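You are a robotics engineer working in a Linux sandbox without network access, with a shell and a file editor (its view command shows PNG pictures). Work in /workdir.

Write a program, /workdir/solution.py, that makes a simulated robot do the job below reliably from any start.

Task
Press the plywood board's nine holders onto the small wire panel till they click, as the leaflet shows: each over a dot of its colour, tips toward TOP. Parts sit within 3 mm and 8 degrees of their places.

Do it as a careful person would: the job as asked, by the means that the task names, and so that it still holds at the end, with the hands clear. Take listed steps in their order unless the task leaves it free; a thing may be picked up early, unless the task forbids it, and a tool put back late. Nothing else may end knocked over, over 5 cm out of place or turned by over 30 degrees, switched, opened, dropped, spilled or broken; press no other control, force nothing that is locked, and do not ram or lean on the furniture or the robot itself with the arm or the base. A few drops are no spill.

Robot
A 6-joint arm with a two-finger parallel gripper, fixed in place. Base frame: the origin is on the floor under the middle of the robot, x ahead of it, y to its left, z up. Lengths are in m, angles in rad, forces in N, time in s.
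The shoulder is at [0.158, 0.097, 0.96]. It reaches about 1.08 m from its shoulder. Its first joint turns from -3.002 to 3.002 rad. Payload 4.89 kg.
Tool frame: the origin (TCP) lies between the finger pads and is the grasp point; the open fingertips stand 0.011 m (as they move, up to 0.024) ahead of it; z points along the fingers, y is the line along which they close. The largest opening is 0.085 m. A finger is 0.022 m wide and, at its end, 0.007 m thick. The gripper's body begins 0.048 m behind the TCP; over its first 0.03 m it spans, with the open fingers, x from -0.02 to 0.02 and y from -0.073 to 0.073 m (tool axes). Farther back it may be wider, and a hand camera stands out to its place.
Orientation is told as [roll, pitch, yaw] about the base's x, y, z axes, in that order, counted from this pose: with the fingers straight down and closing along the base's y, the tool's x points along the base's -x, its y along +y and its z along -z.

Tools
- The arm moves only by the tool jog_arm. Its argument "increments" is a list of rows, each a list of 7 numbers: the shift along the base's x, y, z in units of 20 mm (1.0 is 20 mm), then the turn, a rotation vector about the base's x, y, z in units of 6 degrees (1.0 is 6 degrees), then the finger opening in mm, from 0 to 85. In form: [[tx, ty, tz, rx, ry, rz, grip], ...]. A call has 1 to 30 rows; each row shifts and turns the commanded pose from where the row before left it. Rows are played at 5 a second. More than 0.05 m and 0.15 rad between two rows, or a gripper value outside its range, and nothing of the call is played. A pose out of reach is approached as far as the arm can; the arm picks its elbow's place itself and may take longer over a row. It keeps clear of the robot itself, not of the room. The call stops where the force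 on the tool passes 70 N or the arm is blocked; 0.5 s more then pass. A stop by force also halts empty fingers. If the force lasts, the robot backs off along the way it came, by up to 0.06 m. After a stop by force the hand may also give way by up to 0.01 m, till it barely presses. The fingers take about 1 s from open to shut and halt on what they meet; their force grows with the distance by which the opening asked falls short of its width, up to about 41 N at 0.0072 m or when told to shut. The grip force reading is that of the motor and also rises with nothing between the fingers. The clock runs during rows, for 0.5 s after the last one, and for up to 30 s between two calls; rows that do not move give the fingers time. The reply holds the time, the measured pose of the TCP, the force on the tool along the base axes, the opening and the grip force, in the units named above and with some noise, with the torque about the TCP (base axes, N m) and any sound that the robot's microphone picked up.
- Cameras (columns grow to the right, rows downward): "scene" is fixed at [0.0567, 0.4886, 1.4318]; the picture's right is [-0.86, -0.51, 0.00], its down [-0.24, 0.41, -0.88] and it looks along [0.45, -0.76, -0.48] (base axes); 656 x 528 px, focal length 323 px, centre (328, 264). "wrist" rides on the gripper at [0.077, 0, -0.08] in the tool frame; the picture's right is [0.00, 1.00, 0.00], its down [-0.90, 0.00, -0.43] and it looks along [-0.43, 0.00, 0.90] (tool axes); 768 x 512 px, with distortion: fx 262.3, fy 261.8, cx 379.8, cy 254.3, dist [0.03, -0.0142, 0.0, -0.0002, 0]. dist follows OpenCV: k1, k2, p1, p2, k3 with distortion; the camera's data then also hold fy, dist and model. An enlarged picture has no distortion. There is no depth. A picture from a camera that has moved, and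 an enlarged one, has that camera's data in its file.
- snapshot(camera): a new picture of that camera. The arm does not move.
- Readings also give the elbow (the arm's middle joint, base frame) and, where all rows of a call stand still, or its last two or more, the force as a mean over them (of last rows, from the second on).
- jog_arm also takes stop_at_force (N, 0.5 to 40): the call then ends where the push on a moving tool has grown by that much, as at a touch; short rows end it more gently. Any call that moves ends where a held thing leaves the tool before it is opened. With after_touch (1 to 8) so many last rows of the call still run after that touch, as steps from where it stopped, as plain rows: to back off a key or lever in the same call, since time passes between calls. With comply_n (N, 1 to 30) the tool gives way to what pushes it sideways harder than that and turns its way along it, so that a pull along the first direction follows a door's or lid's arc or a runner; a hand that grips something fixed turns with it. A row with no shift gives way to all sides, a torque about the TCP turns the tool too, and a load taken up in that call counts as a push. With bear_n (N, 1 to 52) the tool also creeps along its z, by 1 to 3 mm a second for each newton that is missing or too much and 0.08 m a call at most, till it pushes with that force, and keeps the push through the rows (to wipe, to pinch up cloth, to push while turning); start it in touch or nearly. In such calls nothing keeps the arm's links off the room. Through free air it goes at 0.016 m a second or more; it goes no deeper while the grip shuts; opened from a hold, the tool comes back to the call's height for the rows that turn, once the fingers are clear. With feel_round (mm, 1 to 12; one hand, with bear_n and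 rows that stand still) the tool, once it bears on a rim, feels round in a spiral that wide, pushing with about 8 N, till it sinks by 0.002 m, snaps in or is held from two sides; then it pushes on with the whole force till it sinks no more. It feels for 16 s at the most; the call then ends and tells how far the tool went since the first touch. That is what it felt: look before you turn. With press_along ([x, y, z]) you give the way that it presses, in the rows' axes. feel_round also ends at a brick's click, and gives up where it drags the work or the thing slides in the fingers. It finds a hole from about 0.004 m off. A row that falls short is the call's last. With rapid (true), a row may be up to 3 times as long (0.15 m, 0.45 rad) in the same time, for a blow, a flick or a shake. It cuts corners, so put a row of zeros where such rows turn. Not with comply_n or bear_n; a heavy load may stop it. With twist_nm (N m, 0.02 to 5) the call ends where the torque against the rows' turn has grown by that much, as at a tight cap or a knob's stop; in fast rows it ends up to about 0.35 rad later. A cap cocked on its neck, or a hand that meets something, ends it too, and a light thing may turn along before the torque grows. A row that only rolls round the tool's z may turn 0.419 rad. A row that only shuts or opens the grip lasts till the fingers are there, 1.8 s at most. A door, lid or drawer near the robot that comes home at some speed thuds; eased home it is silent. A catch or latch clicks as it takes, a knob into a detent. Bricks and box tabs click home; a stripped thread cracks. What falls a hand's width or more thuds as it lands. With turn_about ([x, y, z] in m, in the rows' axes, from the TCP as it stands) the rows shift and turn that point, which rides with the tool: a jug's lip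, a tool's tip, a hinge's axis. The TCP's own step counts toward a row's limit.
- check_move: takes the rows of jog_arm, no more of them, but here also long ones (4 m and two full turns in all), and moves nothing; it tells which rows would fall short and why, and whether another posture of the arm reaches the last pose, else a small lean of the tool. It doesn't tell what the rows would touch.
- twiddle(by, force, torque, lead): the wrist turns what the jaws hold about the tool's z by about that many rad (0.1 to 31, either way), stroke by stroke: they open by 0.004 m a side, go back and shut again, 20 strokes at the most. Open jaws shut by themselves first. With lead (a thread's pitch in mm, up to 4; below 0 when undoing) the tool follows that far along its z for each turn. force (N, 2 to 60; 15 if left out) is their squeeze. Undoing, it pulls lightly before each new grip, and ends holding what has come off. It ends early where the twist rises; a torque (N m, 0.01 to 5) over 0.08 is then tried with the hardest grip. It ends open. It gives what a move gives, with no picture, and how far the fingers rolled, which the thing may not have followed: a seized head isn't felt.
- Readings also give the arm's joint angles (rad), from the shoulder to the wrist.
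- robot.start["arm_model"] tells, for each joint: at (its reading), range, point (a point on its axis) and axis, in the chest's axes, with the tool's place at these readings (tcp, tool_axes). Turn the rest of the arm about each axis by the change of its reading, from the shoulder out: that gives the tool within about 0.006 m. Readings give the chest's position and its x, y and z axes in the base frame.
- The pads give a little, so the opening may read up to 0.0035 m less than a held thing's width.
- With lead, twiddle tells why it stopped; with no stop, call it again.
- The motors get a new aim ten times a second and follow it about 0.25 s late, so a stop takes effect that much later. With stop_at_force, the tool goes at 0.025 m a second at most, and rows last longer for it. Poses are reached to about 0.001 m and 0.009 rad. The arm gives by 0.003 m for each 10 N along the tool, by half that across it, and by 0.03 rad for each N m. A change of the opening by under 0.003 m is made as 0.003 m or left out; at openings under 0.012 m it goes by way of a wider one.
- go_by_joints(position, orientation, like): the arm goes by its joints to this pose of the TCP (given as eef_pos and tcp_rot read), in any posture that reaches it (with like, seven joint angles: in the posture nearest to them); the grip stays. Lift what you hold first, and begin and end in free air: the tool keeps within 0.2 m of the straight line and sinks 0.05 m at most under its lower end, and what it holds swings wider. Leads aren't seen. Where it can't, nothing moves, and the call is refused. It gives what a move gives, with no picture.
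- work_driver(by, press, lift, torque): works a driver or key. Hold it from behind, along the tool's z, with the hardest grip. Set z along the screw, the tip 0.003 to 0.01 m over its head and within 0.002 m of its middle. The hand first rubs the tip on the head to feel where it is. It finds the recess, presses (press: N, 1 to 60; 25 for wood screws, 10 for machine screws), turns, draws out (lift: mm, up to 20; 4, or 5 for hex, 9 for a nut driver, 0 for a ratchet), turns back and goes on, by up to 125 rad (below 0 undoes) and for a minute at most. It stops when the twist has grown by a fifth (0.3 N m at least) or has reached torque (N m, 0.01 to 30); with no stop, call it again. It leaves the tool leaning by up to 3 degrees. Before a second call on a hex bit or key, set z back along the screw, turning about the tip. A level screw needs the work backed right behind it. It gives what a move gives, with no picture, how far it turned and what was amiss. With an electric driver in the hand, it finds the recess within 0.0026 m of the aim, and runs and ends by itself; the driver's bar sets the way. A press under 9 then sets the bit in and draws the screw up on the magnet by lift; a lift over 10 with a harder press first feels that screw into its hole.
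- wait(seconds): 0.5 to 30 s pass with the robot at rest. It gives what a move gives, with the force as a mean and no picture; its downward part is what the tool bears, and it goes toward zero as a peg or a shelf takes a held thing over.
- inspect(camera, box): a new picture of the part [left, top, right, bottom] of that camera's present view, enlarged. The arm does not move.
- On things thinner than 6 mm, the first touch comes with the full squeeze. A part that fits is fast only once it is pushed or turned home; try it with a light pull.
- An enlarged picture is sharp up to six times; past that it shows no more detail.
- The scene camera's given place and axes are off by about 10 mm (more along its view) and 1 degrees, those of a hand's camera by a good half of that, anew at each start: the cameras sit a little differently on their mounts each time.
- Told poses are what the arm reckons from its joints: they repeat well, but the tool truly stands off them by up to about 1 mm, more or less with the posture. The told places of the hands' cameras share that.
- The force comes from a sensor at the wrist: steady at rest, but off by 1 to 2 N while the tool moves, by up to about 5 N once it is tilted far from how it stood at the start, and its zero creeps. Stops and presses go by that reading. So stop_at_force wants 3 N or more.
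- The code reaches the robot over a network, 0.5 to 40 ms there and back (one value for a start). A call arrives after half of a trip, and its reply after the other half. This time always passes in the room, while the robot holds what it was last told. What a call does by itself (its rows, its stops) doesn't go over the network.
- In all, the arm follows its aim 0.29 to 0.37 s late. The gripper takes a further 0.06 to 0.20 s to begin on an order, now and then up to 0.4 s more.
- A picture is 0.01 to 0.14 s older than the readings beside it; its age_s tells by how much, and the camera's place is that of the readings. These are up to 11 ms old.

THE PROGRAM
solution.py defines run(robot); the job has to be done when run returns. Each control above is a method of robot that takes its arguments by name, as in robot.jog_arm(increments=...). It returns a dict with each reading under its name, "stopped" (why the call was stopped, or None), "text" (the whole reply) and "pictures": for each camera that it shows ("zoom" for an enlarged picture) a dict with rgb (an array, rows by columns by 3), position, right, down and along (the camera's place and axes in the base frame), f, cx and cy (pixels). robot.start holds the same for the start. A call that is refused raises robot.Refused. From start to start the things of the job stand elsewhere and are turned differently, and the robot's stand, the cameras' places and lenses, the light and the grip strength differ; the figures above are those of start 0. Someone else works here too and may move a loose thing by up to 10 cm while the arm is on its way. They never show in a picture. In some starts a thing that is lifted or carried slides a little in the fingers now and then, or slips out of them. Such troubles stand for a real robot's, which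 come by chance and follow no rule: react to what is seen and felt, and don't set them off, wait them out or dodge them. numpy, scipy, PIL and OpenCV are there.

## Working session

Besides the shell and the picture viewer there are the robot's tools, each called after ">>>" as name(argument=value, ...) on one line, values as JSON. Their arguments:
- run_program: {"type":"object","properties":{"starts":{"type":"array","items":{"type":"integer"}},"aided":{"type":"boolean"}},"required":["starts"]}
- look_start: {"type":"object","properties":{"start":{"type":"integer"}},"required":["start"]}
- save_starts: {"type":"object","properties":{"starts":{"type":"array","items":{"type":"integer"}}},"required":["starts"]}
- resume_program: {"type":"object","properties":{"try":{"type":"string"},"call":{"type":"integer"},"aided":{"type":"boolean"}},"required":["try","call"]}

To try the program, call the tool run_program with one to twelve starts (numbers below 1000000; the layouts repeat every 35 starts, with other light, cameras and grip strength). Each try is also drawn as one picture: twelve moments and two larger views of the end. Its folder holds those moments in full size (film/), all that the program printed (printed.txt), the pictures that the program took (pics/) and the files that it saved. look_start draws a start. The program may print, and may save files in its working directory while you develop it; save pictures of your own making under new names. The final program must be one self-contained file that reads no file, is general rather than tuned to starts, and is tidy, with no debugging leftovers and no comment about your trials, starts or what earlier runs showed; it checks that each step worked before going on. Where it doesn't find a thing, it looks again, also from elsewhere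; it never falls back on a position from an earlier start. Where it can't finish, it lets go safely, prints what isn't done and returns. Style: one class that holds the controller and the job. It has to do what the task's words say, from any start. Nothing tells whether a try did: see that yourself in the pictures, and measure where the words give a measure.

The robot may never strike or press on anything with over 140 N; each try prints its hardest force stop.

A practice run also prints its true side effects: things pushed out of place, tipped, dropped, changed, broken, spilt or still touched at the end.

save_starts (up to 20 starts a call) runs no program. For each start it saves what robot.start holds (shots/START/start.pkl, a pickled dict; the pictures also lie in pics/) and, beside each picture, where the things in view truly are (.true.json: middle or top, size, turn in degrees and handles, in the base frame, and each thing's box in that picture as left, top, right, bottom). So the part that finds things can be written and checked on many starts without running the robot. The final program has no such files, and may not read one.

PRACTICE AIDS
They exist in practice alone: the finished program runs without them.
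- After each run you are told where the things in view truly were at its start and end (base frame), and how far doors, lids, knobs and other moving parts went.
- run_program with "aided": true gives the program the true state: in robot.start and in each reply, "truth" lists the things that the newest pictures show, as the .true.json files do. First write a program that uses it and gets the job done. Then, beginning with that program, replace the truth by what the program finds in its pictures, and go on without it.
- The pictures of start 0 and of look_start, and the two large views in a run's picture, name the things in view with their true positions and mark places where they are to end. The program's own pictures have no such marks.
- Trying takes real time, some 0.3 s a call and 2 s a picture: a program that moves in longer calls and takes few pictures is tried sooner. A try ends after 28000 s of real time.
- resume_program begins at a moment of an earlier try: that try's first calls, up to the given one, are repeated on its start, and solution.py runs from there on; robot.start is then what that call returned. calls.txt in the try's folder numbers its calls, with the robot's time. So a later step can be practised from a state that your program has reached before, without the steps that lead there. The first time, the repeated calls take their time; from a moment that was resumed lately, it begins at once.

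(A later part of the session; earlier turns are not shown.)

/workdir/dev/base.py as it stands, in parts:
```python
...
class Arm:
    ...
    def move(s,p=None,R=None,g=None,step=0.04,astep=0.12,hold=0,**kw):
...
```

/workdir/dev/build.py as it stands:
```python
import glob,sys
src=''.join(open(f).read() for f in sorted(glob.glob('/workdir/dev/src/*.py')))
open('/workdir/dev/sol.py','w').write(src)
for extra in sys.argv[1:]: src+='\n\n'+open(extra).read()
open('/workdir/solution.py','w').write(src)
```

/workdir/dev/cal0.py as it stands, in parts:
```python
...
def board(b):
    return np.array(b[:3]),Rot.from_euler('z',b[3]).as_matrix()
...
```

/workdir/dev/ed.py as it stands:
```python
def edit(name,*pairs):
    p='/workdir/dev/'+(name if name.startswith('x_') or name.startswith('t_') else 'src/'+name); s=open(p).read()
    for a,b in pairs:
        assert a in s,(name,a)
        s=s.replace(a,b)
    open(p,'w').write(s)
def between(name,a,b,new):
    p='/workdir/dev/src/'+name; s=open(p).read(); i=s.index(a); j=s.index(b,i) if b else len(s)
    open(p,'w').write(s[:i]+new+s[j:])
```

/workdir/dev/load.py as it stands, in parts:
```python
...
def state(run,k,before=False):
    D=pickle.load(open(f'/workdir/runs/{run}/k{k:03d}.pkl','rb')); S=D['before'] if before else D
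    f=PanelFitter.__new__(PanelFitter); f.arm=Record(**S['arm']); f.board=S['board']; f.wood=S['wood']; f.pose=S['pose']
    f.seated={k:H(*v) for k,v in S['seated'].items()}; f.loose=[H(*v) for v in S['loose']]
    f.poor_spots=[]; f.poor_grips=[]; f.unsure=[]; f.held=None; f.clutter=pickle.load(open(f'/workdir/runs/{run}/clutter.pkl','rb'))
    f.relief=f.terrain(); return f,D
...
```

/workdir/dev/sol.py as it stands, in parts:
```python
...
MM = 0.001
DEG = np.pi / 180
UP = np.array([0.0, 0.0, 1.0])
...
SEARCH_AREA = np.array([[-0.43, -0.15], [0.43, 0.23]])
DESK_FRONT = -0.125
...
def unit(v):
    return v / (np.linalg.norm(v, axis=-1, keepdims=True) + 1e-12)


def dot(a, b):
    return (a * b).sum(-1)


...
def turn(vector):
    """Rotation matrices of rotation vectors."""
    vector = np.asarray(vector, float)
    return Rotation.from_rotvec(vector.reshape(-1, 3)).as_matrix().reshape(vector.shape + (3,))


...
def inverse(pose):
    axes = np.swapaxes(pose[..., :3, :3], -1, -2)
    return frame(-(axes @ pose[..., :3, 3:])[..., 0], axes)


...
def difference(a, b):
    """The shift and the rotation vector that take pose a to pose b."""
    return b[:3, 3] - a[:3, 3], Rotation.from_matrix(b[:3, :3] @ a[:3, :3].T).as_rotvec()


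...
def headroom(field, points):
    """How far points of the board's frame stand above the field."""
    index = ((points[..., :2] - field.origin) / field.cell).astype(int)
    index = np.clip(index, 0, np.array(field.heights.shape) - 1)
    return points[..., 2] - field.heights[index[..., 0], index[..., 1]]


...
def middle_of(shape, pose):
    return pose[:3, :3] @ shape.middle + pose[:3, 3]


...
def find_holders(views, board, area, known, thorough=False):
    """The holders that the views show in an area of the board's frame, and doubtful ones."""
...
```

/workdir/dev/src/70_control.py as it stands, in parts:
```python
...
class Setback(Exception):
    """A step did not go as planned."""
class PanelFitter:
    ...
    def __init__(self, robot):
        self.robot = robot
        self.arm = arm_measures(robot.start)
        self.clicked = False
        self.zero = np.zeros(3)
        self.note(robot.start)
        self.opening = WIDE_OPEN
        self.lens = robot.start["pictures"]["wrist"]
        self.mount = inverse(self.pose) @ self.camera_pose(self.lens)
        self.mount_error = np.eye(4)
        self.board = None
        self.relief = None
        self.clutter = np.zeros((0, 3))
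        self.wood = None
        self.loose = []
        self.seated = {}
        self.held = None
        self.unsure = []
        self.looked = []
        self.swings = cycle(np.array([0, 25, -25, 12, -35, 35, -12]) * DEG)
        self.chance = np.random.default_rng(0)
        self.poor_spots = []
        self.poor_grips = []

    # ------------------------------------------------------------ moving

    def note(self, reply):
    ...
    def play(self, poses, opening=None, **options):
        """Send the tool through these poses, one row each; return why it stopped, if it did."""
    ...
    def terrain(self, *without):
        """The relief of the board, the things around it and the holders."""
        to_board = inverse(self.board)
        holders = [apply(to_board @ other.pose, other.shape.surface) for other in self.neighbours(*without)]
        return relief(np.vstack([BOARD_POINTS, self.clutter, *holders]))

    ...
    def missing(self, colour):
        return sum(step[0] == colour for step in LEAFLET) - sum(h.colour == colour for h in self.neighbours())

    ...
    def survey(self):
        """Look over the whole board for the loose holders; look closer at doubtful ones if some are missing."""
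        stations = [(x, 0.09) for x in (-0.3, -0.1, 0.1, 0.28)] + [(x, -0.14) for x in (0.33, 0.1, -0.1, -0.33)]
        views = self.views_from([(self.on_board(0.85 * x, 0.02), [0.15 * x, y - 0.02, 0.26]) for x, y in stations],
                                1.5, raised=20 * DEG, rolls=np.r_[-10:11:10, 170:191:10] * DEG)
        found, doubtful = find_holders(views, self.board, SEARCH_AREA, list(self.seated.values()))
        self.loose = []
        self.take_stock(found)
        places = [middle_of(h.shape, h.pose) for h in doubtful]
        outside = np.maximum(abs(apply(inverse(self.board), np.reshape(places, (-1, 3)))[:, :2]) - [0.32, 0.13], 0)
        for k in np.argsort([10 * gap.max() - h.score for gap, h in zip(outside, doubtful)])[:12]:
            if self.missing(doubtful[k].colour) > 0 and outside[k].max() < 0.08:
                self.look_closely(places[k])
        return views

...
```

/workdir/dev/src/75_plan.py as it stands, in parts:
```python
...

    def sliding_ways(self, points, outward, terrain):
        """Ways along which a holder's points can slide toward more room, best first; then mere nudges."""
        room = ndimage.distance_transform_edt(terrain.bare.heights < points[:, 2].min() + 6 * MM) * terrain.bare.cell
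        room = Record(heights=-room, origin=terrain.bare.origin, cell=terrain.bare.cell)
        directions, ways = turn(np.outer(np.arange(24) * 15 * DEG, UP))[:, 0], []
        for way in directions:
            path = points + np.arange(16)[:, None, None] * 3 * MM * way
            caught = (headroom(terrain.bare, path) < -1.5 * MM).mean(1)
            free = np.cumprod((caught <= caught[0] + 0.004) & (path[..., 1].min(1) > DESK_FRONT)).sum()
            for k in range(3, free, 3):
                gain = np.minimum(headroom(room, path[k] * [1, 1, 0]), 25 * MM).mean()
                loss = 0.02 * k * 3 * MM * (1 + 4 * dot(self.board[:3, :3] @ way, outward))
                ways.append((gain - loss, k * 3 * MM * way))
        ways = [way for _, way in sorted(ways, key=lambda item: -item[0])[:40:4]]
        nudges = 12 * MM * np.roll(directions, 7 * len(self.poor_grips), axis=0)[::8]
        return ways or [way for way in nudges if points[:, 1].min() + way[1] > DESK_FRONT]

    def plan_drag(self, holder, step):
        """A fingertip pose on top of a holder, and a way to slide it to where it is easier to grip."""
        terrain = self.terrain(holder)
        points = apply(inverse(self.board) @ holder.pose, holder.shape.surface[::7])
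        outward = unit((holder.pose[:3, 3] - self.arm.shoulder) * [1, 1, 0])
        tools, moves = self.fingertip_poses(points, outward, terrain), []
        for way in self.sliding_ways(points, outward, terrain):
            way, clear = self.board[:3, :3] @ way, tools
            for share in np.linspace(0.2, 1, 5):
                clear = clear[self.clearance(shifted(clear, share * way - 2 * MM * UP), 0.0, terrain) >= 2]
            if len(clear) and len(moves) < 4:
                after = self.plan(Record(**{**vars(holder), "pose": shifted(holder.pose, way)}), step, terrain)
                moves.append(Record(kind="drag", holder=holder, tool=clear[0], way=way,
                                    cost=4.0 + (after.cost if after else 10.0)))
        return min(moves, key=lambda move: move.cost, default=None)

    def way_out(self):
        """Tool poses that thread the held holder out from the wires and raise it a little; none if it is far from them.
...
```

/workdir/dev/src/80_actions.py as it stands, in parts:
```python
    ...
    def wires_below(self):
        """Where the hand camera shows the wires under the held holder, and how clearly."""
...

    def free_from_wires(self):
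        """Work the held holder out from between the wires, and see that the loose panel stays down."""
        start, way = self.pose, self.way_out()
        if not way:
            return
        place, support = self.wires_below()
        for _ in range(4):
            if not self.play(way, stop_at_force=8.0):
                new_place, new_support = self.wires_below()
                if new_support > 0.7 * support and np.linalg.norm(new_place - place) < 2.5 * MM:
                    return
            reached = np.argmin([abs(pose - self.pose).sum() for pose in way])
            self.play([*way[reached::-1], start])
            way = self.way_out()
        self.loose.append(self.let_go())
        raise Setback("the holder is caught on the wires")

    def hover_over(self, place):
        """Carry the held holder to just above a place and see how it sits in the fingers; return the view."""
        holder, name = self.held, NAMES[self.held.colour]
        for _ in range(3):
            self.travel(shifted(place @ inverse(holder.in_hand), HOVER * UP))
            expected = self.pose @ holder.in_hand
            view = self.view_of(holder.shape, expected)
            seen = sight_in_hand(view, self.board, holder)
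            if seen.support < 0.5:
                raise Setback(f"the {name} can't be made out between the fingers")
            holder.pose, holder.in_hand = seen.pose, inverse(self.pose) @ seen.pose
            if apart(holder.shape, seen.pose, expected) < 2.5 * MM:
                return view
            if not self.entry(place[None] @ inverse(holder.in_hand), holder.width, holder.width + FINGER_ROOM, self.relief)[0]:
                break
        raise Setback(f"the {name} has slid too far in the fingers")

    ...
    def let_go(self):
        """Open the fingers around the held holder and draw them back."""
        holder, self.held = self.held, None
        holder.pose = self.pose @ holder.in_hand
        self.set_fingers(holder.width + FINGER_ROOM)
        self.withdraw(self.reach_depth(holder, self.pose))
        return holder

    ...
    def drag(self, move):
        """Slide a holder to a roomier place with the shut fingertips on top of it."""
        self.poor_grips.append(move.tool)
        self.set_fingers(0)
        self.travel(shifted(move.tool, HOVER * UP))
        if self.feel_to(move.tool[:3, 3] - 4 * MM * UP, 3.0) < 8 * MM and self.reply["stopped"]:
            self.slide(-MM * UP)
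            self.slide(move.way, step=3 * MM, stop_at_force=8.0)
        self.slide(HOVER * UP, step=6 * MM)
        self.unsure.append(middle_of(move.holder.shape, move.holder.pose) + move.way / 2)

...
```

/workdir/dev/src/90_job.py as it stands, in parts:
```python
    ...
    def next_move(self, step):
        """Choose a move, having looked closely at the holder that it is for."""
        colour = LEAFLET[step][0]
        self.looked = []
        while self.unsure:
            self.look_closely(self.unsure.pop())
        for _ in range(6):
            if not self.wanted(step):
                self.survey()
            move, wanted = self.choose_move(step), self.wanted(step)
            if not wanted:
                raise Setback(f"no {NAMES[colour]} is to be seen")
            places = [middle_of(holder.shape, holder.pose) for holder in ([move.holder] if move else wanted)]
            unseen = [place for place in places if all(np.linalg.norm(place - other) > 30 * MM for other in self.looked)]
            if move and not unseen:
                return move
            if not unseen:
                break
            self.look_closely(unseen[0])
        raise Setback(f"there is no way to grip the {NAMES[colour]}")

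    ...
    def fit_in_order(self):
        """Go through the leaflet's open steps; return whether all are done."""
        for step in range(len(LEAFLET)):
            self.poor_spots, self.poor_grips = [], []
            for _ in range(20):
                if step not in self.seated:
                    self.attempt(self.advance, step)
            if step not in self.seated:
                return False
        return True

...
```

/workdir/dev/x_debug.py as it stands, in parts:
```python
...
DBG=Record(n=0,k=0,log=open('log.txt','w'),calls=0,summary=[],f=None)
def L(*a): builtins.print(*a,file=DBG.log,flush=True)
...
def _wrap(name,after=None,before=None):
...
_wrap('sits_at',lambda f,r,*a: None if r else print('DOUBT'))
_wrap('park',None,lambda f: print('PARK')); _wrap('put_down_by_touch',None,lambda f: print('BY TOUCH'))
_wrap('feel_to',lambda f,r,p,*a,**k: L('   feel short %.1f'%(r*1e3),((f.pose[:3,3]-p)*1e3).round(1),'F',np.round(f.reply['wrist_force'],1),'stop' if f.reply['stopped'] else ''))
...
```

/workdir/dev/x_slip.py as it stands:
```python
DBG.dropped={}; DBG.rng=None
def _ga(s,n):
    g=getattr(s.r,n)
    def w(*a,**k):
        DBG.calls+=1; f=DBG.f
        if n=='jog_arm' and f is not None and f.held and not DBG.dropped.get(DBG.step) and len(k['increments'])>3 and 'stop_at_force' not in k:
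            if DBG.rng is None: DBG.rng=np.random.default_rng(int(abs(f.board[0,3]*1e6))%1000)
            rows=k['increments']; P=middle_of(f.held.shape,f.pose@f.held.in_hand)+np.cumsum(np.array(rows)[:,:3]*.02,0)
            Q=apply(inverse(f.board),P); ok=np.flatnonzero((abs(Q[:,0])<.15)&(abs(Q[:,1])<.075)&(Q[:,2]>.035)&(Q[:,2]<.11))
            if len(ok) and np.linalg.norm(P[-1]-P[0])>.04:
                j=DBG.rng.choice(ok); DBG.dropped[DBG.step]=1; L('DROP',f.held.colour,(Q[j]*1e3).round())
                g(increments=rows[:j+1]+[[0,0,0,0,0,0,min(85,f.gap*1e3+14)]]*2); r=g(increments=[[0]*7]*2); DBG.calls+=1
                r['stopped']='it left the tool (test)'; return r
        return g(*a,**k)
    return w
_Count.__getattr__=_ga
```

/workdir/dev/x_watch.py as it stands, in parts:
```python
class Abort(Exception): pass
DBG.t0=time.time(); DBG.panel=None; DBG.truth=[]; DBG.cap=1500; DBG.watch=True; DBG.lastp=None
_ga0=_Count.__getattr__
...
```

```bash
cd /workdir
cd dev; python3 - <<'E'
from ed import *
between('80_actions.py','    def free_from_wires','    def hover_over','''    def free_from_wires(self):
        """Work the held holder out from between the wires; put it back if the loose panel comes along."""
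        start, way = self.pose, self.way_out()
        if not way:
            return
        place, support = self.wires_below()
        if not self.play(way, stop_at_force=8.0):
            new_place, new_support = self.wires_below()
            if new_support > 0.7 * support and np.linalg.norm(new_place - place) < 2.5 * MM:
                return
        reached = np.argmin([abs(pose - self.pose).sum() for pose in way])
        self.play([*way[reached::-1], start])
        self.loose.append(self.let_go())
        raise Setback("the holder is caught on the wires")

''')
edit('80_actions.py',("""        self.poor_grips.append(move.tool)
""","""        self.poor_grips.append(move.tool)
        self.poor_ways.append((move.holder.pose, unit(move.way)))
"""))
between('75_plan.py','    def sliding_ways','    def plan_drag','''    def sliding_ways(self, holder, points, outward, terrain):
        """Untried ways along which a holder's points can slide toward more room, best first; then mere nudges."""
        room = ndimage.distance_transform_edt(terrain.bare.heights < points[:, 2].min() + 6 * MM) * terrain.bare.cell
        room = Record(heights=-room, origin=terrain.bare.origin, cell=terrain.bare.cell)
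        directions, ways = turn(np.outer(np.arange(24) * 15 * DEG, UP))[:, 0], []
        for pose, tried in self.poor_ways[-4:]:
            if np.linalg.norm(middle_of(holder.shape, pose) - middle_of(holder.shape, holder.pose)) < 6 * MM:
                directions = directions[directions @ self.board[:3, :3].T @ tried < 0.82]
        for way in directions:
            path = points + np.arange(16)[:, None, None] * 3 * MM * way
            caught = (headroom(terrain.bare, path) < -1.5 * MM).mean(1)
            free = np.cumprod((caught <= caught[0] + 0.004) & (path[..., 1].min(1) > DESK_FRONT)).sum()
            for k in range(3, free, 3):
                gain = np.minimum(headroom(room, path[k] * [1, 1, 0]), 25 * MM).mean()
                loss = 0.02 * k * 3 * MM * (1 + 4 * dot(self.board[:3, :3] @ way, outward))
                ways.append((gain - loss, k * 3 * MM * way))
        ways = [way for _, way in sorted(ways, key=lambda item: -item[0])[:40:4]]
        nudges = 12 * MM * self.chance.permutation(directions)[:3]
        return ways + [way for way in nudges if points[:, 1].min() + way[1] > DESK_FRONT]

''')
edit('75_plan.py',("self.sliding_ways(points, outward, terrain)","self.sliding_ways(holder, points, outward, terrain)"))
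edit('70_control.py',("""        self.poor_grips = []
""","""        self.poor_grips = []
        self.poor_ways = []
        self.vain_searches = 0
"""))
edit('90_job.py',("self.poor_spots, self.poor_grips = [], []","self.poor_spots, self.poor_grips, self.poor_ways = [], [], []"),
("""            if not wanted:
                raise Setback(f"no""","""            self.vain_searches = 0 if wanted else self.vain_searches + 1
            if not wanted:
                raise Setback(f"no"""),
("                if step not in self.seated:\n                    self.attempt","                if step not in self.seated and self.vain_searches < 5:\n                    self.attempt"))
edit('load.py' if 0 else 'x_slip.py',("j=DBG.rng.choice(ok);","j=min(27,DBG.rng.choice(ok));"))
E
sed -i 's/f.poor_grips=\[\];/f.poor_grips=[]; f.poor_ways=[]; f.chance=np.random.default_rng(0);/' load.py; grep -n "poor_ways" -r src | head; for r in 15 16 17; do echo == $r; tail -25 ../runs/016_start$r/log.txt | cut -c1-170; done
```

```text
src/70_control.py:34:        self.poor_ways = []
src/90_job.py:101:            self.poor_spots, self.poor_grips, self.poor_ways = [], [], []
src/80_actions.py:129:        self.poor_ways.append((move.holder.pose, unit(move.way)))
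src/75_plan.py:121:        for pose, tried in self.poor_ways[-4:]:
== 15
    ~~~~~~~~~~~~~~~~~^^^^^^^^^^^
  File "solution.py", line 1809, in w
    r=g(self,*a,**k)
  File "solution.py", line 1809, in w
    r=g(self,*a,**k)
  File "solution.py", line 1293, in look_closely
    views = self.views_from([(place, offset) for offset in offsets], 2.6, raised=14 * DEG)
  File "solution.py", line 1809, in w
    r=g(self,*a,**k)
  File "solution.py", line 1258, in views_from
    self.go_to_view(target, self.board[:3, :3] @ offset, **options)
    ~~~~~~~~~~~~~~~^^^^^^^^^^^^^^^^^^^^^^^^^^^^^^^^^^^^^^^^^^^^^^^^
  File "solution.py", line 1164, in go_to_view
    return self.travel(poses[k])
           ~~~~~~~~~~~^^^^^^^^^^
  File "solution.py", line 1117, in travel
    stopped = self.play(rows)
  File "solution.py", line 1032, in play
    self.note(self.robot.jog_arm(increments=rows[first:first + 30], **options))
              ~~~~~~~~~~~~~~~~~~^^^^^^^^^^^^^^^^^^^^^^^^^^^^^^^^^^^^^^^^^^^^^^
  File "solution.py", line 1895, in w
    if time.time()-DBG.t0>DBG.cap: raise Abort('time cap')
                                   ^^^^^^^^^^^^^^^^^^^^^^^
<run_path>.Abort: time cap

== 16
    ~~~~~~~~~~~~^^^^^^^^^^^^^^^^^^^^
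  File "solution.py", line 1741, in attempt
    action(*arguments)
    ~~~~~~^^^^^^^^^^^^
  File "solution.py", line 1809, in w
    r=g(self,*a,**k)
  File "solution.py", line 1729, in advance
    self.pick_up(move)
    ~~~~~~~~~~~~^^^^^^
  File "solution.py", line 1809, in w
    r=g(self,*a,**k)
  File "solution.py", line 1488, in pick_up
    self.set_fingers(0)
    ~~~~~~~~~~~~~~~~^^^
  File "solution.py", line 1065, in set_fingers
    self.play([self.pose] * 3, opening)
    ~~~~~~~~~^^^^^^^^^^^^^^^^^^^^^^^^^^
  File "solution.py", line 1032, in play
    self.note(self.robot.jog_arm(increments=rows[first:first + 30], **options))
              ~~~~~~~~~~~~~~~~~~^^^^^^^^^^^^^^^^^^^^^^^^^^^^^^^^^^^^^^^^^^^^^^
  File "solution.py", line 1895, in w
    if time.time()-DBG.t0>DBG.cap: raise Abort('time cap')
                                   ^^^^^^^^^^^^^^^^^^^^^^^
<run_path>.Abort: time cap

== 17
    ~~~~~~~~~~~~^^^^^^^^^^^^^^^^^^^^
  File "solution.py", line 1741, in attempt
    action(*arguments)
    ~~~~~~^^^^^^^^^^^^
  File "solution.py", line 1809, in w
    r=g(self,*a,**k)
  File "solution.py", line 1734, in advance
    self.put_down(move.place)
    ~~~~~~~~~~~~~^^^^^^^^^^^^
  File "solution.py", line 1539, in put_down
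    self.hover_over(place)
    ~~~~~~~~~~~~~~~^^^^^^^
  File "solution.py", line 1507, in hover_over
    self.travel(shifted(place @ inverse(holder.in_hand), HOVER * UP))
    ~~~~~~~~~~~^^^^^^^^^^^^^^^^^^^^^^^^^^^^^^^^^^^^^^^^^^^^^^^^^^^^^^
  File "solution.py", line 1117, in travel
    stopped = self.play(rows)
  File "solution.py", line 1032, in play
    self.note(self.robot.jog_arm(increments=rows[first:first + 30], **options))
              ~~~~~~~~~~~~~~~~~~^^^^^^^^^^^^^^^^^^^^^^^^^^^^^^^^^^^^^^^^^^^^^^
  File "solution.py", line 1895, in w
    if time.time()-DBG.t0>DBG.cap: raise Abort('time cap')
                                   ^^^^^^^^^^^^^^^^^^^^^^^
<run_path>.Abort: time cap
```

```bash
cd /workdir/dev; python3 - <<'E'
from ed import *
edit('70_control.py',('''        """Look over the whole board for the loose holders; look closer at doubtful ones if some are missing."""
        stations = [(x, 0.09) for x in (-0.3, -0.1, 0.1, 0.28)] + [(x, -0.14) for x in (0.33, 0.1, -0.1, -0.33)]
''','''        """Look over the whole board for the loose holders; look closer at doubtful ones if some are missing.

        After each search in vain the next one is wider and made from other places.
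        """
        wider = 1 + 0.08 * self.vain_searches
        stations = wider * np.array([(x, 0.09) for x in (-0.3, -0.1, 0.1, 0.28)]
                                    + [(x, -0.14) for x in (0.33, 0.1, -0.1, -0.33)])
'''),("find_holders(views, self.board, SEARCH_AREA,","find_holders(views, self.board, wider * SEARCH_AREA,"),
("outside[k].max() < 0.08:","outside[k].max() < 0.08 + 0.02 * self.vain_searches:"))
edit('x_watch.py',("DBG.cap=1500","DBG.cap=3300"))
edit('x_debug.py',("_wrap('park',None","""def _wo(f,r):
    if r: a,b=[inverse(f.board)@p@f.held.in_hand for p in (f.pose,r[11])]; L('   WAY',((middle_of(f.held.shape,b)-middle_of(f.held.shape,a))*1e3).round(),np.degrees(difference(a,b)[1]).round()); DBG.summary.append('W')
_wrap('way_out',_wo)
_wrap('park',None"""))
E
sed -i 's/f.poor_ways=\[\];/f.poor_ways=[]; f.vain_searches=0;/' load.py
cd ..; python3 dev/build.py dev/x_debug.py dev/x_slip.py dev/x_watch.py; python3 -c "import solution"; rm -f log.txt
```

```text
(no output)
```

>>> run_program(starts=[14,37,5,3,8,11], aided=true)

```text
start 14: the program ran to its end; ended at 2483 s after 1005 calls; force stops 0; side effects: wp green2 is still touched; picture: runs/019_start14/film.png
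truly, at the start (base frame, m): caliper sleeve middle [0.839, 0.327, 0.878], turned 179.0 degrees; pliers fork middle [0.892, -0.052, 0.877], turned 77.0 degrees; long clip hook middle [0.83, 0.396, 0.877], turned -45.0 degrees; long clip hook middle [0.789, -0.12, 0.877], turned 179.0 degrees; pen loop middle [0.907, -0.104, 0.878], turned 73.0 degrees; pen loop middle [0.775, 0.405, 0.878], turned -164.0 degrees; short clip hook middle [0.883, 0.44, 0.869], turned -174.0 degrees; short clip hook middle [0.831, -0.153, 0.878], turned 176.0 degrees; short clip hook middle [0.844, -0.072, 0.878], turned 70.0 degrees
truly, at the end (base frame, m): caliper sleeve middle [0.887, 0.239, 0.884], turned 90.0 degrees; pliers fork middle [0.887, 0.166, 0.894], turned -90.0 degrees; long clip hook middle [0.819, 0.223, 1.064], turned -12.0 degrees; long clip hook middle [0.887, 0.093, 0.9], turned -90.0 degrees; pen loop middle [0.907, -0.104, 0.878], turned 73.0 degrees; pen loop middle [0.775, 0.405, 0.878], turned -164.0 degrees; short clip hook middle [0.883, 0.44, 0.869], turned -174.0 degrees; short clip hook middle [0.831, -0.153, 0.878], turned 176.0 degrees; short clip hook middle [0.844, -0.072, 0.878], turned 70.0 degrees; small wire panel middle [0.851, 0.129, 0.879], turned -90.0 degrees; tool panel project board middle [0.855, 0.13, 0.876], turned -90.0 degrees; thick printed peg middle [1.005, 0.205, 0.875], turned -90.0 degrees; printed peg middle [1.02, 0.255, 0.875], turned -90.0 degrees; printed hook middle [1.031, 0.134, 0.864], turned -140.0 degrees; index card middle [1.03, 0.385, 0.861], turned -94.0 degrees; printed hook middle [1.101, 0.221, 0.864], turned -65.0 degrees
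truly, parts that move: bench scale tare button slides from 0 (shut) to 2 (open) mm: -0 at the start, -0 to -0 on the way, -0 at the end; print bed slides from -32 (shut) to 32 (open) mm: -0 at the start, -0 to -0 on the way, -0 at the end
seated 3 real 3301 calls 1005 rss 645 r is caught on the wires@453 blaS W !der is caught on the wires@495 blaS W !der is caught on the wires@514 blaS W oral orau oraS !slipped out of the fingers@635 orau W !der is caught on the wires@660 orau W !der is caught on the wires@679 orau W !der is caught on the wires@698 orau W oraS greu greS !slipped out of the fingers@802 greu W !der is caught on the wires@827 greu W greS grel greu greS !slipped out of the fingers@950 !ng clip hook is to be seen@974 !ng clip hook is to be seen@991 CRASH ^^^^^^^^^^^^^^^^
  File "solution.py", line 1991, in w
    if time.time()-DBG.t0>DBG.cap: raise Abort('time cap')
                                   ^^^^^^^^^^^^^^^^^^^^^^^
<run_path>.Abort: time cap

start 37: the program ran to its end; ended at 2643 s after 1233 calls; force stops 0; side effects: none; picture: runs/019_start37/film.png
truly, at the start (base frame, m): caliper sleeve middle [0.653, 0.248, 0.878], turned 145.0 degrees; pliers fork middle [0.592, -0.062, 0.873], turned 35.0 degrees; long clip hook middle [0.773, 0.184, 0.877], turned 78.0 degrees; long clip hook middle [0.677, -0.272, 0.877], turned 56.0 degrees; pen loop middle [0.696, -0.203, 0.878], turned 136.0 degrees; pen loop middle [0.594, 0.252, 0.869], turned 177.0 degrees; short clip hook middle [0.711, 0.178, 0.878], turned 136.0 degrees; short clip hook middle [0.593, -0.211, 0.869], turned -86.0 degrees; short clip hook middle [0.816, -0.293, 0.869], turned 96.0 degrees; small wire panel middle [0.701, -0.02, 0.879], turned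 -90.0 degrees; tool panel project board middle [0.705, -0.02, 0.876], turned -90.0 degrees
truly, at the end (base frame, m): caliper sleeve middle [0.737, 0.089, 0.884], turned 90.0 degrees; pliers fork middle [0.737, 0.016, 0.894], turned -90.0 degrees; long clip hook middle [0.738, -0.13, 0.9], turned -90.0 degrees; long clip hook middle [0.737, -0.057, 0.9], turned -90.0 degrees; pen loop middle [0.701, 0.053, 0.889], turned -90.0 degrees; pen loop middle [0.701, -0.093, 0.889], turned -90.0 degrees; short clip hook middle [0.664, 0.089, 0.888], turned -89.0 degrees; short clip hook middle [0.681, -0.074, 0.885], turned 103.0 degrees; short clip hook middle [0.816, -0.293, 0.869], turned 96.0 degrees; small wire panel middle [0.701, -0.02, 0.879], turned -90.0 degrees; tool panel project board middle [0.705, -0.02, 0.876], turned -90.0 degrees; thick printed peg middle [0.855, 0.055, 0.875], turned -90.0 degrees; printed peg middle [0.87, 0.105, 0.875], turned -90.0 degrees; bench scale middle [0.965, -0.2, 0.869], turned -90.0 degrees
truly, parts that move: bench scale tare button slides from 0 (shut) to 2 (open) mm: -0 at the start, -0 to -0 on the way, -0 at the end; print bed slides from -32 (shut) to 32 (open) mm: -0 at the start, -0 to -0 on the way, -0 at the end
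seated 7 real 3300 calls 1233 rss 531  wires@769 bluu W !der is caught on the wires@788 bluu W bluS blul bluu bluS !slipped out of the fingers@904 bluS W !der is caught on the wires@923 bluS W !der is caught on the wires@942 bluS W !der is caught on the wires@961 bluS W !der is caught on the wires@980 bluS W !der is caught on the wires@999 bluS W !der is caught on the wires@1018 bluS W !der is caught on the wires@1037 bluS W whiu whiS !slipped out of the fingers@1111 whiu W whiS whil whiu whiS !slipped out of the fingers@1231 CRASH ^^^^^^^^^^^^^^^^
  File "solution.py", line 1991, in w
    if time.time()-DBG.t0>DBG.cap: raise Abort('time cap')
                                   ^^^^^^^^^^^^^^^^^^^^^^^
<run_path>.Abort: time cap

start 5: the program ran to its end; ended at 1905 s after 810 calls; force stops 0; side effects: wp orange1 is still touched; picture: runs/019_start5/film.png
truly, at the start (base frame, m): caliper sleeve middle [0.574, -0.589, 0.869], turned 121.0 degrees; pliers fork middle [0.253, -0.754, 0.877], turned 133.0 degrees; long clip hook middle [0.509, -0.477, 0.877], turned -29.0 degrees; long clip hook middle [0.176, -0.658, 0.868], turned -130.0 degrees; pen loop middle [0.237, -0.875, 0.879], turned 50.0 degrees; pen loop middle [0.588, -0.465, 0.878], turned -166.0 degrees; short clip hook middle [0.651, -0.5, 0.869], turned 53.0 degrees; short clip hook middle [0.204, -0.77, 0.878], turned 123.0 degrees; short clip hook middle [0.153, -0.79, 0.878], turned -94.0 degrees
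truly, at the end (base frame, m): caliper sleeve middle [0.48, -0.564, 0.884], turned 45.0 degrees; pliers fork middle [0.177, -0.573, 0.998], turned -14.0 degrees; long clip hook middle [0.509, -0.477, 0.877], turned -29.0 degrees; long clip hook middle [0.176, -0.658, 0.868], turned -130.0 degrees; pen loop middle [0.237, -0.875, 0.879], turned 50.0 degrees; pen loop middle [0.588, -0.465, 0.878], turned -166.0 degrees; short clip hook middle [0.651, -0.5, 0.869], turned 53.0 degrees; short clip hook middle [0.204, -0.77, 0.878], turned 123.0 degrees; short clip hook middle [0.153, -0.79, 0.878], turned -94.0 degrees; small wire panel middle [0.376, -0.616, 0.879], turned -135.0 degrees; tool panel project board middle [0.378, -0.619, 0.876], turned -135.0 degrees; printed hook middle [0.506, -0.74, 0.864], turned 175.0 degrees; bench scale tare button middle [0.335, -0.908, 0.879], slid to -0.0 (shut 0.0, open 0.002); thick printed peg middle [0.538, -0.672, 0.875], turned -135.0 degrees; printed peg middle [0.583, -0.647, 0.875], turned -135.0 degrees
truly, parts that move: bench scale tare button slides from 0 (shut) to 2 (open) mm: -0 at the start, -0 to -0 on the way, -0 at the end
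seated 1 real 2659 calls 810 rss 515  wires@243 blal W !der is caught on the wires@262 blaD blal W !der is caught on the wires@293 blal W !der is caught on the wires@312 blal W !der is caught on the wires@331 blal W !der is caught on the wires@350 blal W !der is caught on the wires@369 blal W !der is caught on the wires@388 blal W !der is caught on the wires@407 blal W !der is caught on the wires@427 blal W !der is caught on the wires@447 blal W !der is caught on the wires@466 blal W blau blaS oral orau oraS !slipped out of the fingers@606 ! pliers fork is to be seen@643 ! pliers fork is to be seen@677 ! pliers fork is to be seen@710 ! pliers fork is to be seen@756 ! pliers fork is to be seen@809 !ook), 9 (short clip hook).@810

start 3: the program ran to its end; ended at 2582 s after 1262 calls; force stops 0; side effects: wp white7 on the floor; picture: runs/019_start3/film.png
truly, at the start (base frame, m): caliper sleeve middle [0.794, 0.278, 0.878], turned 114.0 degrees; pliers fork middle [0.857, -0.17, 0.891], turned -90.0 degrees; long clip hook middle [0.871, 0.215, 0.877], turned -103.0 degrees; long clip hook middle [0.782, -0.17, 0.877], turned 174.0 degrees; pen loop middle [0.801, -0.248, 0.878], turned -101.0 degrees; pen loop middle [0.689, 0.219, 0.874], turned 57.0 degrees; short clip hook middle [0.837, 0.3, 0.878], turned 85.0 degrees; short clip hook middle [0.695, 0.14, 0.869], turned -81.0 degrees; short clip hook middle [0.854, -0.251, 0.878], turned -30.0 degrees
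truly, at the end (base frame, m): caliper sleeve middle [0.837, 0.14, 0.884], turned 90.0 degrees; pliers fork middle [0.837, 0.067, 0.894], turned -90.0 degrees; long clip hook middle [0.838, -0.079, 0.9], turned -90.0 degrees; long clip hook middle [0.837, -0.006, 0.9], turned -90.0 degrees; pen loop middle [0.801, -0.043, 0.889], turned -90.0 degrees; pen loop middle [0.801, 0.103, 0.889], turned -90.0 degrees; short clip hook middle [0.764, 0.14, 0.888], turned -90.0 degrees; short clip hook middle [0.764, 0.03, 0.888], turned -90.0 degrees; small wire panel middle [0.801, 0.03, 0.879], turned -90.0 degrees; tool panel project board middle [0.805, 0.03, 0.876], turned -90.0 degrees; printed hook middle [0.981, 0.034, 0.864], turned -140.0 degrees; thick printed peg middle [0.955, 0.105, 0.875], turned -90.0 degrees; printed peg middle [0.97, 0.155, 0.875], turned -90.0 degrees; bench scale middle [1.065, -0.15, 0.869], turned -90.0 degrees; printed hook middle [1.051, 0.121, 0.864], turned -65.0 degrees; index card middle [0.98, 0.285, 0.861], turned -94.0 degrees
truly, parts that move: bench scale tare button slides from 0 (shut) to 2 (open) mm: -0 at the start, -0 to -0 on the way, -0 at the end; print bed slides from -32 (shut) to 32 (open) mm: -0 at the start, -0 to -0 on the way, -0 at the end
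seated 8 real 3134 calls 1262 rss 559 luS !slipped out of the fingers@704 bluu W !der is caught on the wires@723 bluu W !der is caught on the wires@742 bluu W !der is caught on the wires@761 bluu W !der is caught on the wires@780 bluu W bluS bluu bluS !slipped out of the fingers@875 bluS W !der is caught on the wires@894 bluS W whil whiu whiS !slipped out of the fingers@993 whil W !der is caught on the wires@1012 whiu W whiS whil whiu whiS !slipped out of the fingers@1130 whil whiu whiS whiu W !slipped out of the fingers@1260 CRASH 02, in w
    if t['name'] in NAMES.values() and t['centre'][2]<.5: raise Abort('on floor')
                                                          ^^^^^^^^^^^^^^^^^^^^^^^
<run_path>.Abort: on floor

start 8: the program ran to its end; ended at 2689 s after 1269 calls; force stops 0; side effects: none; picture: runs/019_start8/film.png
truly, at the start (base frame, m): caliper sleeve middle [0.809, 0.4, 0.869], turned -174.0 degrees; pliers fork middle [0.727, -0.102, 0.877], turned -178.0 degrees; long clip hook middle [0.794, 0.271, 0.877], turned 162.0 degrees; long clip hook middle [0.761, -0.199, 0.878], turned -76.0 degrees; pen loop middle [0.847, -0.119, 0.878], turned 171.0 degrees; pen loop middle [0.843, 0.296, 0.878], turned 71.0 degrees; short clip hook middle [0.692, 0.042, 0.869], turned -90.0 degrees; short clip hook middle [0.81, -0.104, 0.878], turned 32.0 degrees; short clip hook middle [0.694, 0.001, 0.869], turned -93.0 degrees; small wire panel middle [0.801, 0.08, 0.879], turned -90.0 degrees; tool panel project board middle [0.805, 0.08, 0.876], turned -90.0 degrees
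truly, at the end (base frame, m): caliper sleeve middle [0.837, 0.189, 0.886], turned -89.0 degrees; pliers fork middle [0.837, 0.116, 0.894], turned -90.0 degrees; long clip hook middle [0.837, -0.03, 0.9], turned -90.0 degrees; long clip hook middle [0.837, 0.043, 0.9], turned -90.0 degrees; pen loop middle [0.818, 0.175, 0.878], turned -146.0 degrees; pen loop middle [0.843, 0.296, 0.878], turned 71.0 degrees; short clip hook middle [0.692, 0.042, 0.869], turned -90.0 degrees; short clip hook middle [0.81, -0.104, 0.878], turned 32.0 degrees; short clip hook middle [0.694, 0.001, 0.869], turned -93.0 degrees; printed peg middle [0.97, 0.205, 0.875], turned -90.0 degrees; thick printed peg middle [0.955, 0.155, 0.875], turned -90.0 degrees; small wire panel middle [0.801, 0.079, 0.879], turned -90.0 degrees; tool panel project board middle [0.805, 0.08, 0.876], turned -90.0 degrees; index card middle [0.98, 0.335, 0.861], turned -94.0 degrees; printed hook middle [0.981, 0.084, 0.864], turned -140.0 degrees; printed hook middle [1.051, 0.171, 0.864], turned -65.0 degrees
truly, parts that move: bench scale tare button slides from 0 (shut) to 2 (open) mm: -0 at the start, -0 to -0 on the way, -0 at the end; printer file button slides from 0 (shut) to 2 (open) mm: -0 at the start, -0 to -0 on the way, -0 at the end; printer heat button slides from 0 (shut) to 2 (open) mm: -0 at the start, -0 to -0 on the way, -0 at the end; printer print button slides from 0 (shut) to 2 (open) mm: -0 at the start, -0 to -0 on the way, -0 at the end; print bed slides from -32 (shut) to 32 (open) mm: -0 at the start, -0 to -0 on the way, -0 at the end
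seated 4 real 3300 calls 1269 rss 618 ngers@773 blul W !slipped out of the fingers@792 bluD bluD bluD bluD bluD blul W !der is caught on the wires@870 bluD blul W !der is caught on the wires@901 blul W !der is caught on the wires@921 blul W !der is caught on the wires@940 blul !rip on the pen loop failed@955 bluD blul W !slipped out of the fingers@983 bluD bluD bluD bluD bluD bluD bluD !o way to grip the pen loop@1075 bluD bluD bluD bluD bluD bluD blul W !der is caught on the wires@1168 bluD bluD bluD bluD bluD bluD bluD bluD CRASH ^^^^^^^^^^^^^^^^
  File "solution.py", line 1991, in w
    if time.time()-DBG.t0>DBG.cap: raise Abort('time cap')
                                   ^^^^^^^^^^^^^^^^^^^^^^^
<run_path>.Abort: time cap

start 11: the program ran to its end; ended at 2684 s after 1265 calls; force stops 1, the hardest at 70 N; side effects: wp white7 is still touched; picture: runs/019_start11/film.png
truly, at the start (base frame, m): caliper sleeve middle [0.821, 0.303, 0.869], turned -60.0 degrees; pliers fork middle [0.965, -0.245, 0.876], turned -87.0 degrees; long clip hook middle [0.848, 0.23, 0.877], turned 154.0 degrees; long clip hook middle [0.974, -0.089, 0.868], turned -73.0 degrees; pen loop middle [0.869, -0.215, 0.878], turned -83.0 degrees; pen loop middle [0.859, 0.155, 0.878], turned -109.0 degrees; short clip hook middle [0.785, 0.18, 0.878], turned 97.0 degrees; short clip hook middle [0.909, -0.195, 0.878], turned 169.0 degrees; short clip hook middle [0.738, -0.151, 0.869], turned -75.0 degrees; small wire panel middle [0.851, -0.02, 0.879], turned -90.0 degrees
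truly, at the end (base frame, m): caliper sleeve middle [0.886, 0.089, 0.884], turned -90.0 degrees; pliers fork middle [0.887, 0.016, 0.894], turned -90.0 degrees; long clip hook middle [0.887, -0.057, 0.9], turned -90.0 degrees; long clip hook middle [0.887, -0.13, 0.9], turned -90.0 degrees; pen loop middle [0.851, 0.053, 0.889], turned 90.0 degrees; pen loop middle [0.851, -0.093, 0.889], turned 90.0 degrees; short clip hook middle [0.815, 0.089, 0.89], turned -90.0 degrees; short clip hook middle [0.815, 0.089, 0.924], turned -90.0 degrees; short clip hook middle [0.738, -0.151, 0.869], turned -75.0 degrees; small wire panel middle [0.851, -0.02, 0.879], turned -90.0 degrees; tool panel project board middle [0.855, -0.02, 0.876], turned -90.0 degrees; printed peg middle [1.02, 0.105, 0.875], turned -90.0 degrees; printed hook middle [1.031, -0.016, 0.864], turned -140.0 degrees; index card middle [1.03, 0.235, 0.861], turned -94.0 degrees; printed hook middle [1.101, 0.071, 0.864], turned -65.0 degrees; printed test cube middle [1.11, -0.035, 0.87], turned -75.0 degrees
truly, parts that move: bench scale tare button slides from 0 (shut) to 2 (open) mm: -0 at the start, -0 to -0 on the way, -0 at the end
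seated 6 real 3300 calls 1265 rss 586 reS grel !slipped out of the fingers@636 greu greS bluu bluS !slipped out of the fingers@739 bluD bluD bluD bluD bluD blul W ~ bluu bluS bluu bluS !slipped out of the fingers@928 blul W !der is caught on the wires@953 blul W !der is caught on the wires@973 blul W !der is caught on the wires@992 blul W !der is caught on the wires@1011 blul W !der is caught on the wires@1030 blul W bluu bluS whiu whiS !slipped out of the fingers@1147 whil whiu whiS !slipped out of the fingers@1213 whiu whiS CRASH ^^^^^^^^^^^^^^^^
  File "solution.py", line 1991, in w
    if time.time()-DBG.t0>DBG.cap: raise Abort('time cap')
                                   ^^^^^^^^^^^^^^^^^^^^^^^
<run_path>.Abort: time cap
```

```bash
cd /workdir
for r in 14 37 5 3 8 11; do echo == $r; grep -n -A4 "   WAY" runs/019_start$r/log.txt | grep -v "^--" | cut -d- -f2- | cut -c1-100 | tr '\n' ' ' | sed 's/[0-9]*:   WAY/\nWAY/g; s/  */ /g' | cut -c1-190; echo; done
```

```text
== 14
5. 2. -7.] wires 0.82 [-0.6 0.7 -0.8] wires 0.81 [-0.6 0.7 -0.6] !! Setback: the holder is caught on the wires STEP 1 call 277 
WAY [ 4. 1. 14.] [10. 5. 12.] wires 0.89 [-0.3 -0.4 -0.1] wires 0.83 [-0.2 -0.6 -0.2] !! Setback: the holder is caught on the wires STEP 1 call 296 7. 1. 15.] [ 6. 6. -14.] wires 0.90 [ 0.2 

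== 37
27. 9. 13.] wires 0.83 [-0.6 -0.1 -0.3] wires 0.84 [-0.7 0.1 -0.4] !! Setback: the holder is caught on the wires STEP 1 call 101 2. 8. 16.] [-1. 12. -4.] wires 0.83 [ 0.2 -1.3 -0.5] wires 0.

== 5
3. 4. 4.] [-2. 1. 3.] wires 0.85 [ 1.1 -0.3 -0.3] wires 0.89 [ 0.9 -0.3 -0.5] !! Setback: the holder is caught on the wires STEP 1 call 137 5. -3. 7.] wires 0.87 [ 0.2 -0.9 -0.4] wires 0.84 
WAY [2. 2. 6.] [1. 2. 1.] wires 0.87 [-0.2 0.2 0.1] wires 0.84 [-0. 0.1 -0.1] !! Setback: the holder is caught on the wires STEP 1 call 388 2. 0.] wires 0.87 [-0.3 -0.9 -0.3] wires 0.83 [-0.

== 3
5. 6.] [4. 3. 2.] wires 0.86 [-0.2 0.1 -0.1] wires 0.81 [-0.4 0. -0.4] !! Setback: the holder is caught on the wires STEP 1 call 145 2. 8.] [ 4. -11. 4.] PANEL at [ 0.9 -0.1 9.9] -90.0 0 [0.
WAY [ 2. 1. 17.] [1. 5. 1.] wires 0.89 [ 0.4 -0.4 -0.5] wires 0.88 [ 0.7 -0.6 -0.5] sight#20 held x1 sup 0.89 d [-0.3 -0.2 -0.2] [-0.1 0.6 -0.1] gap 28.1 wires 0.80 [ 0.4 -0.2 -0.9] 1. -0. 4

== 8
4. -4. 6.] [ 6. -3. -11.] wires 0.87 [0.3 0.2 0. ] STOP call 197 stopped in row 18: the held thing left the tool; the commanded pose is now the meas !! Setback: the caliper sleeve slipped ou

== 11
4. -7. 5.] [ 1. 6. -1.] wires 0.88 [0.5 0.6 0.3] wires 0.84 [ 0.1 0.4 -0. ] !! Setback: the holder is caught on the wires STEP 1 call 160 3. 4.] [-5. -3. -5.] wires 0.88 [ 0.7 1.1 -0.1] wire
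```

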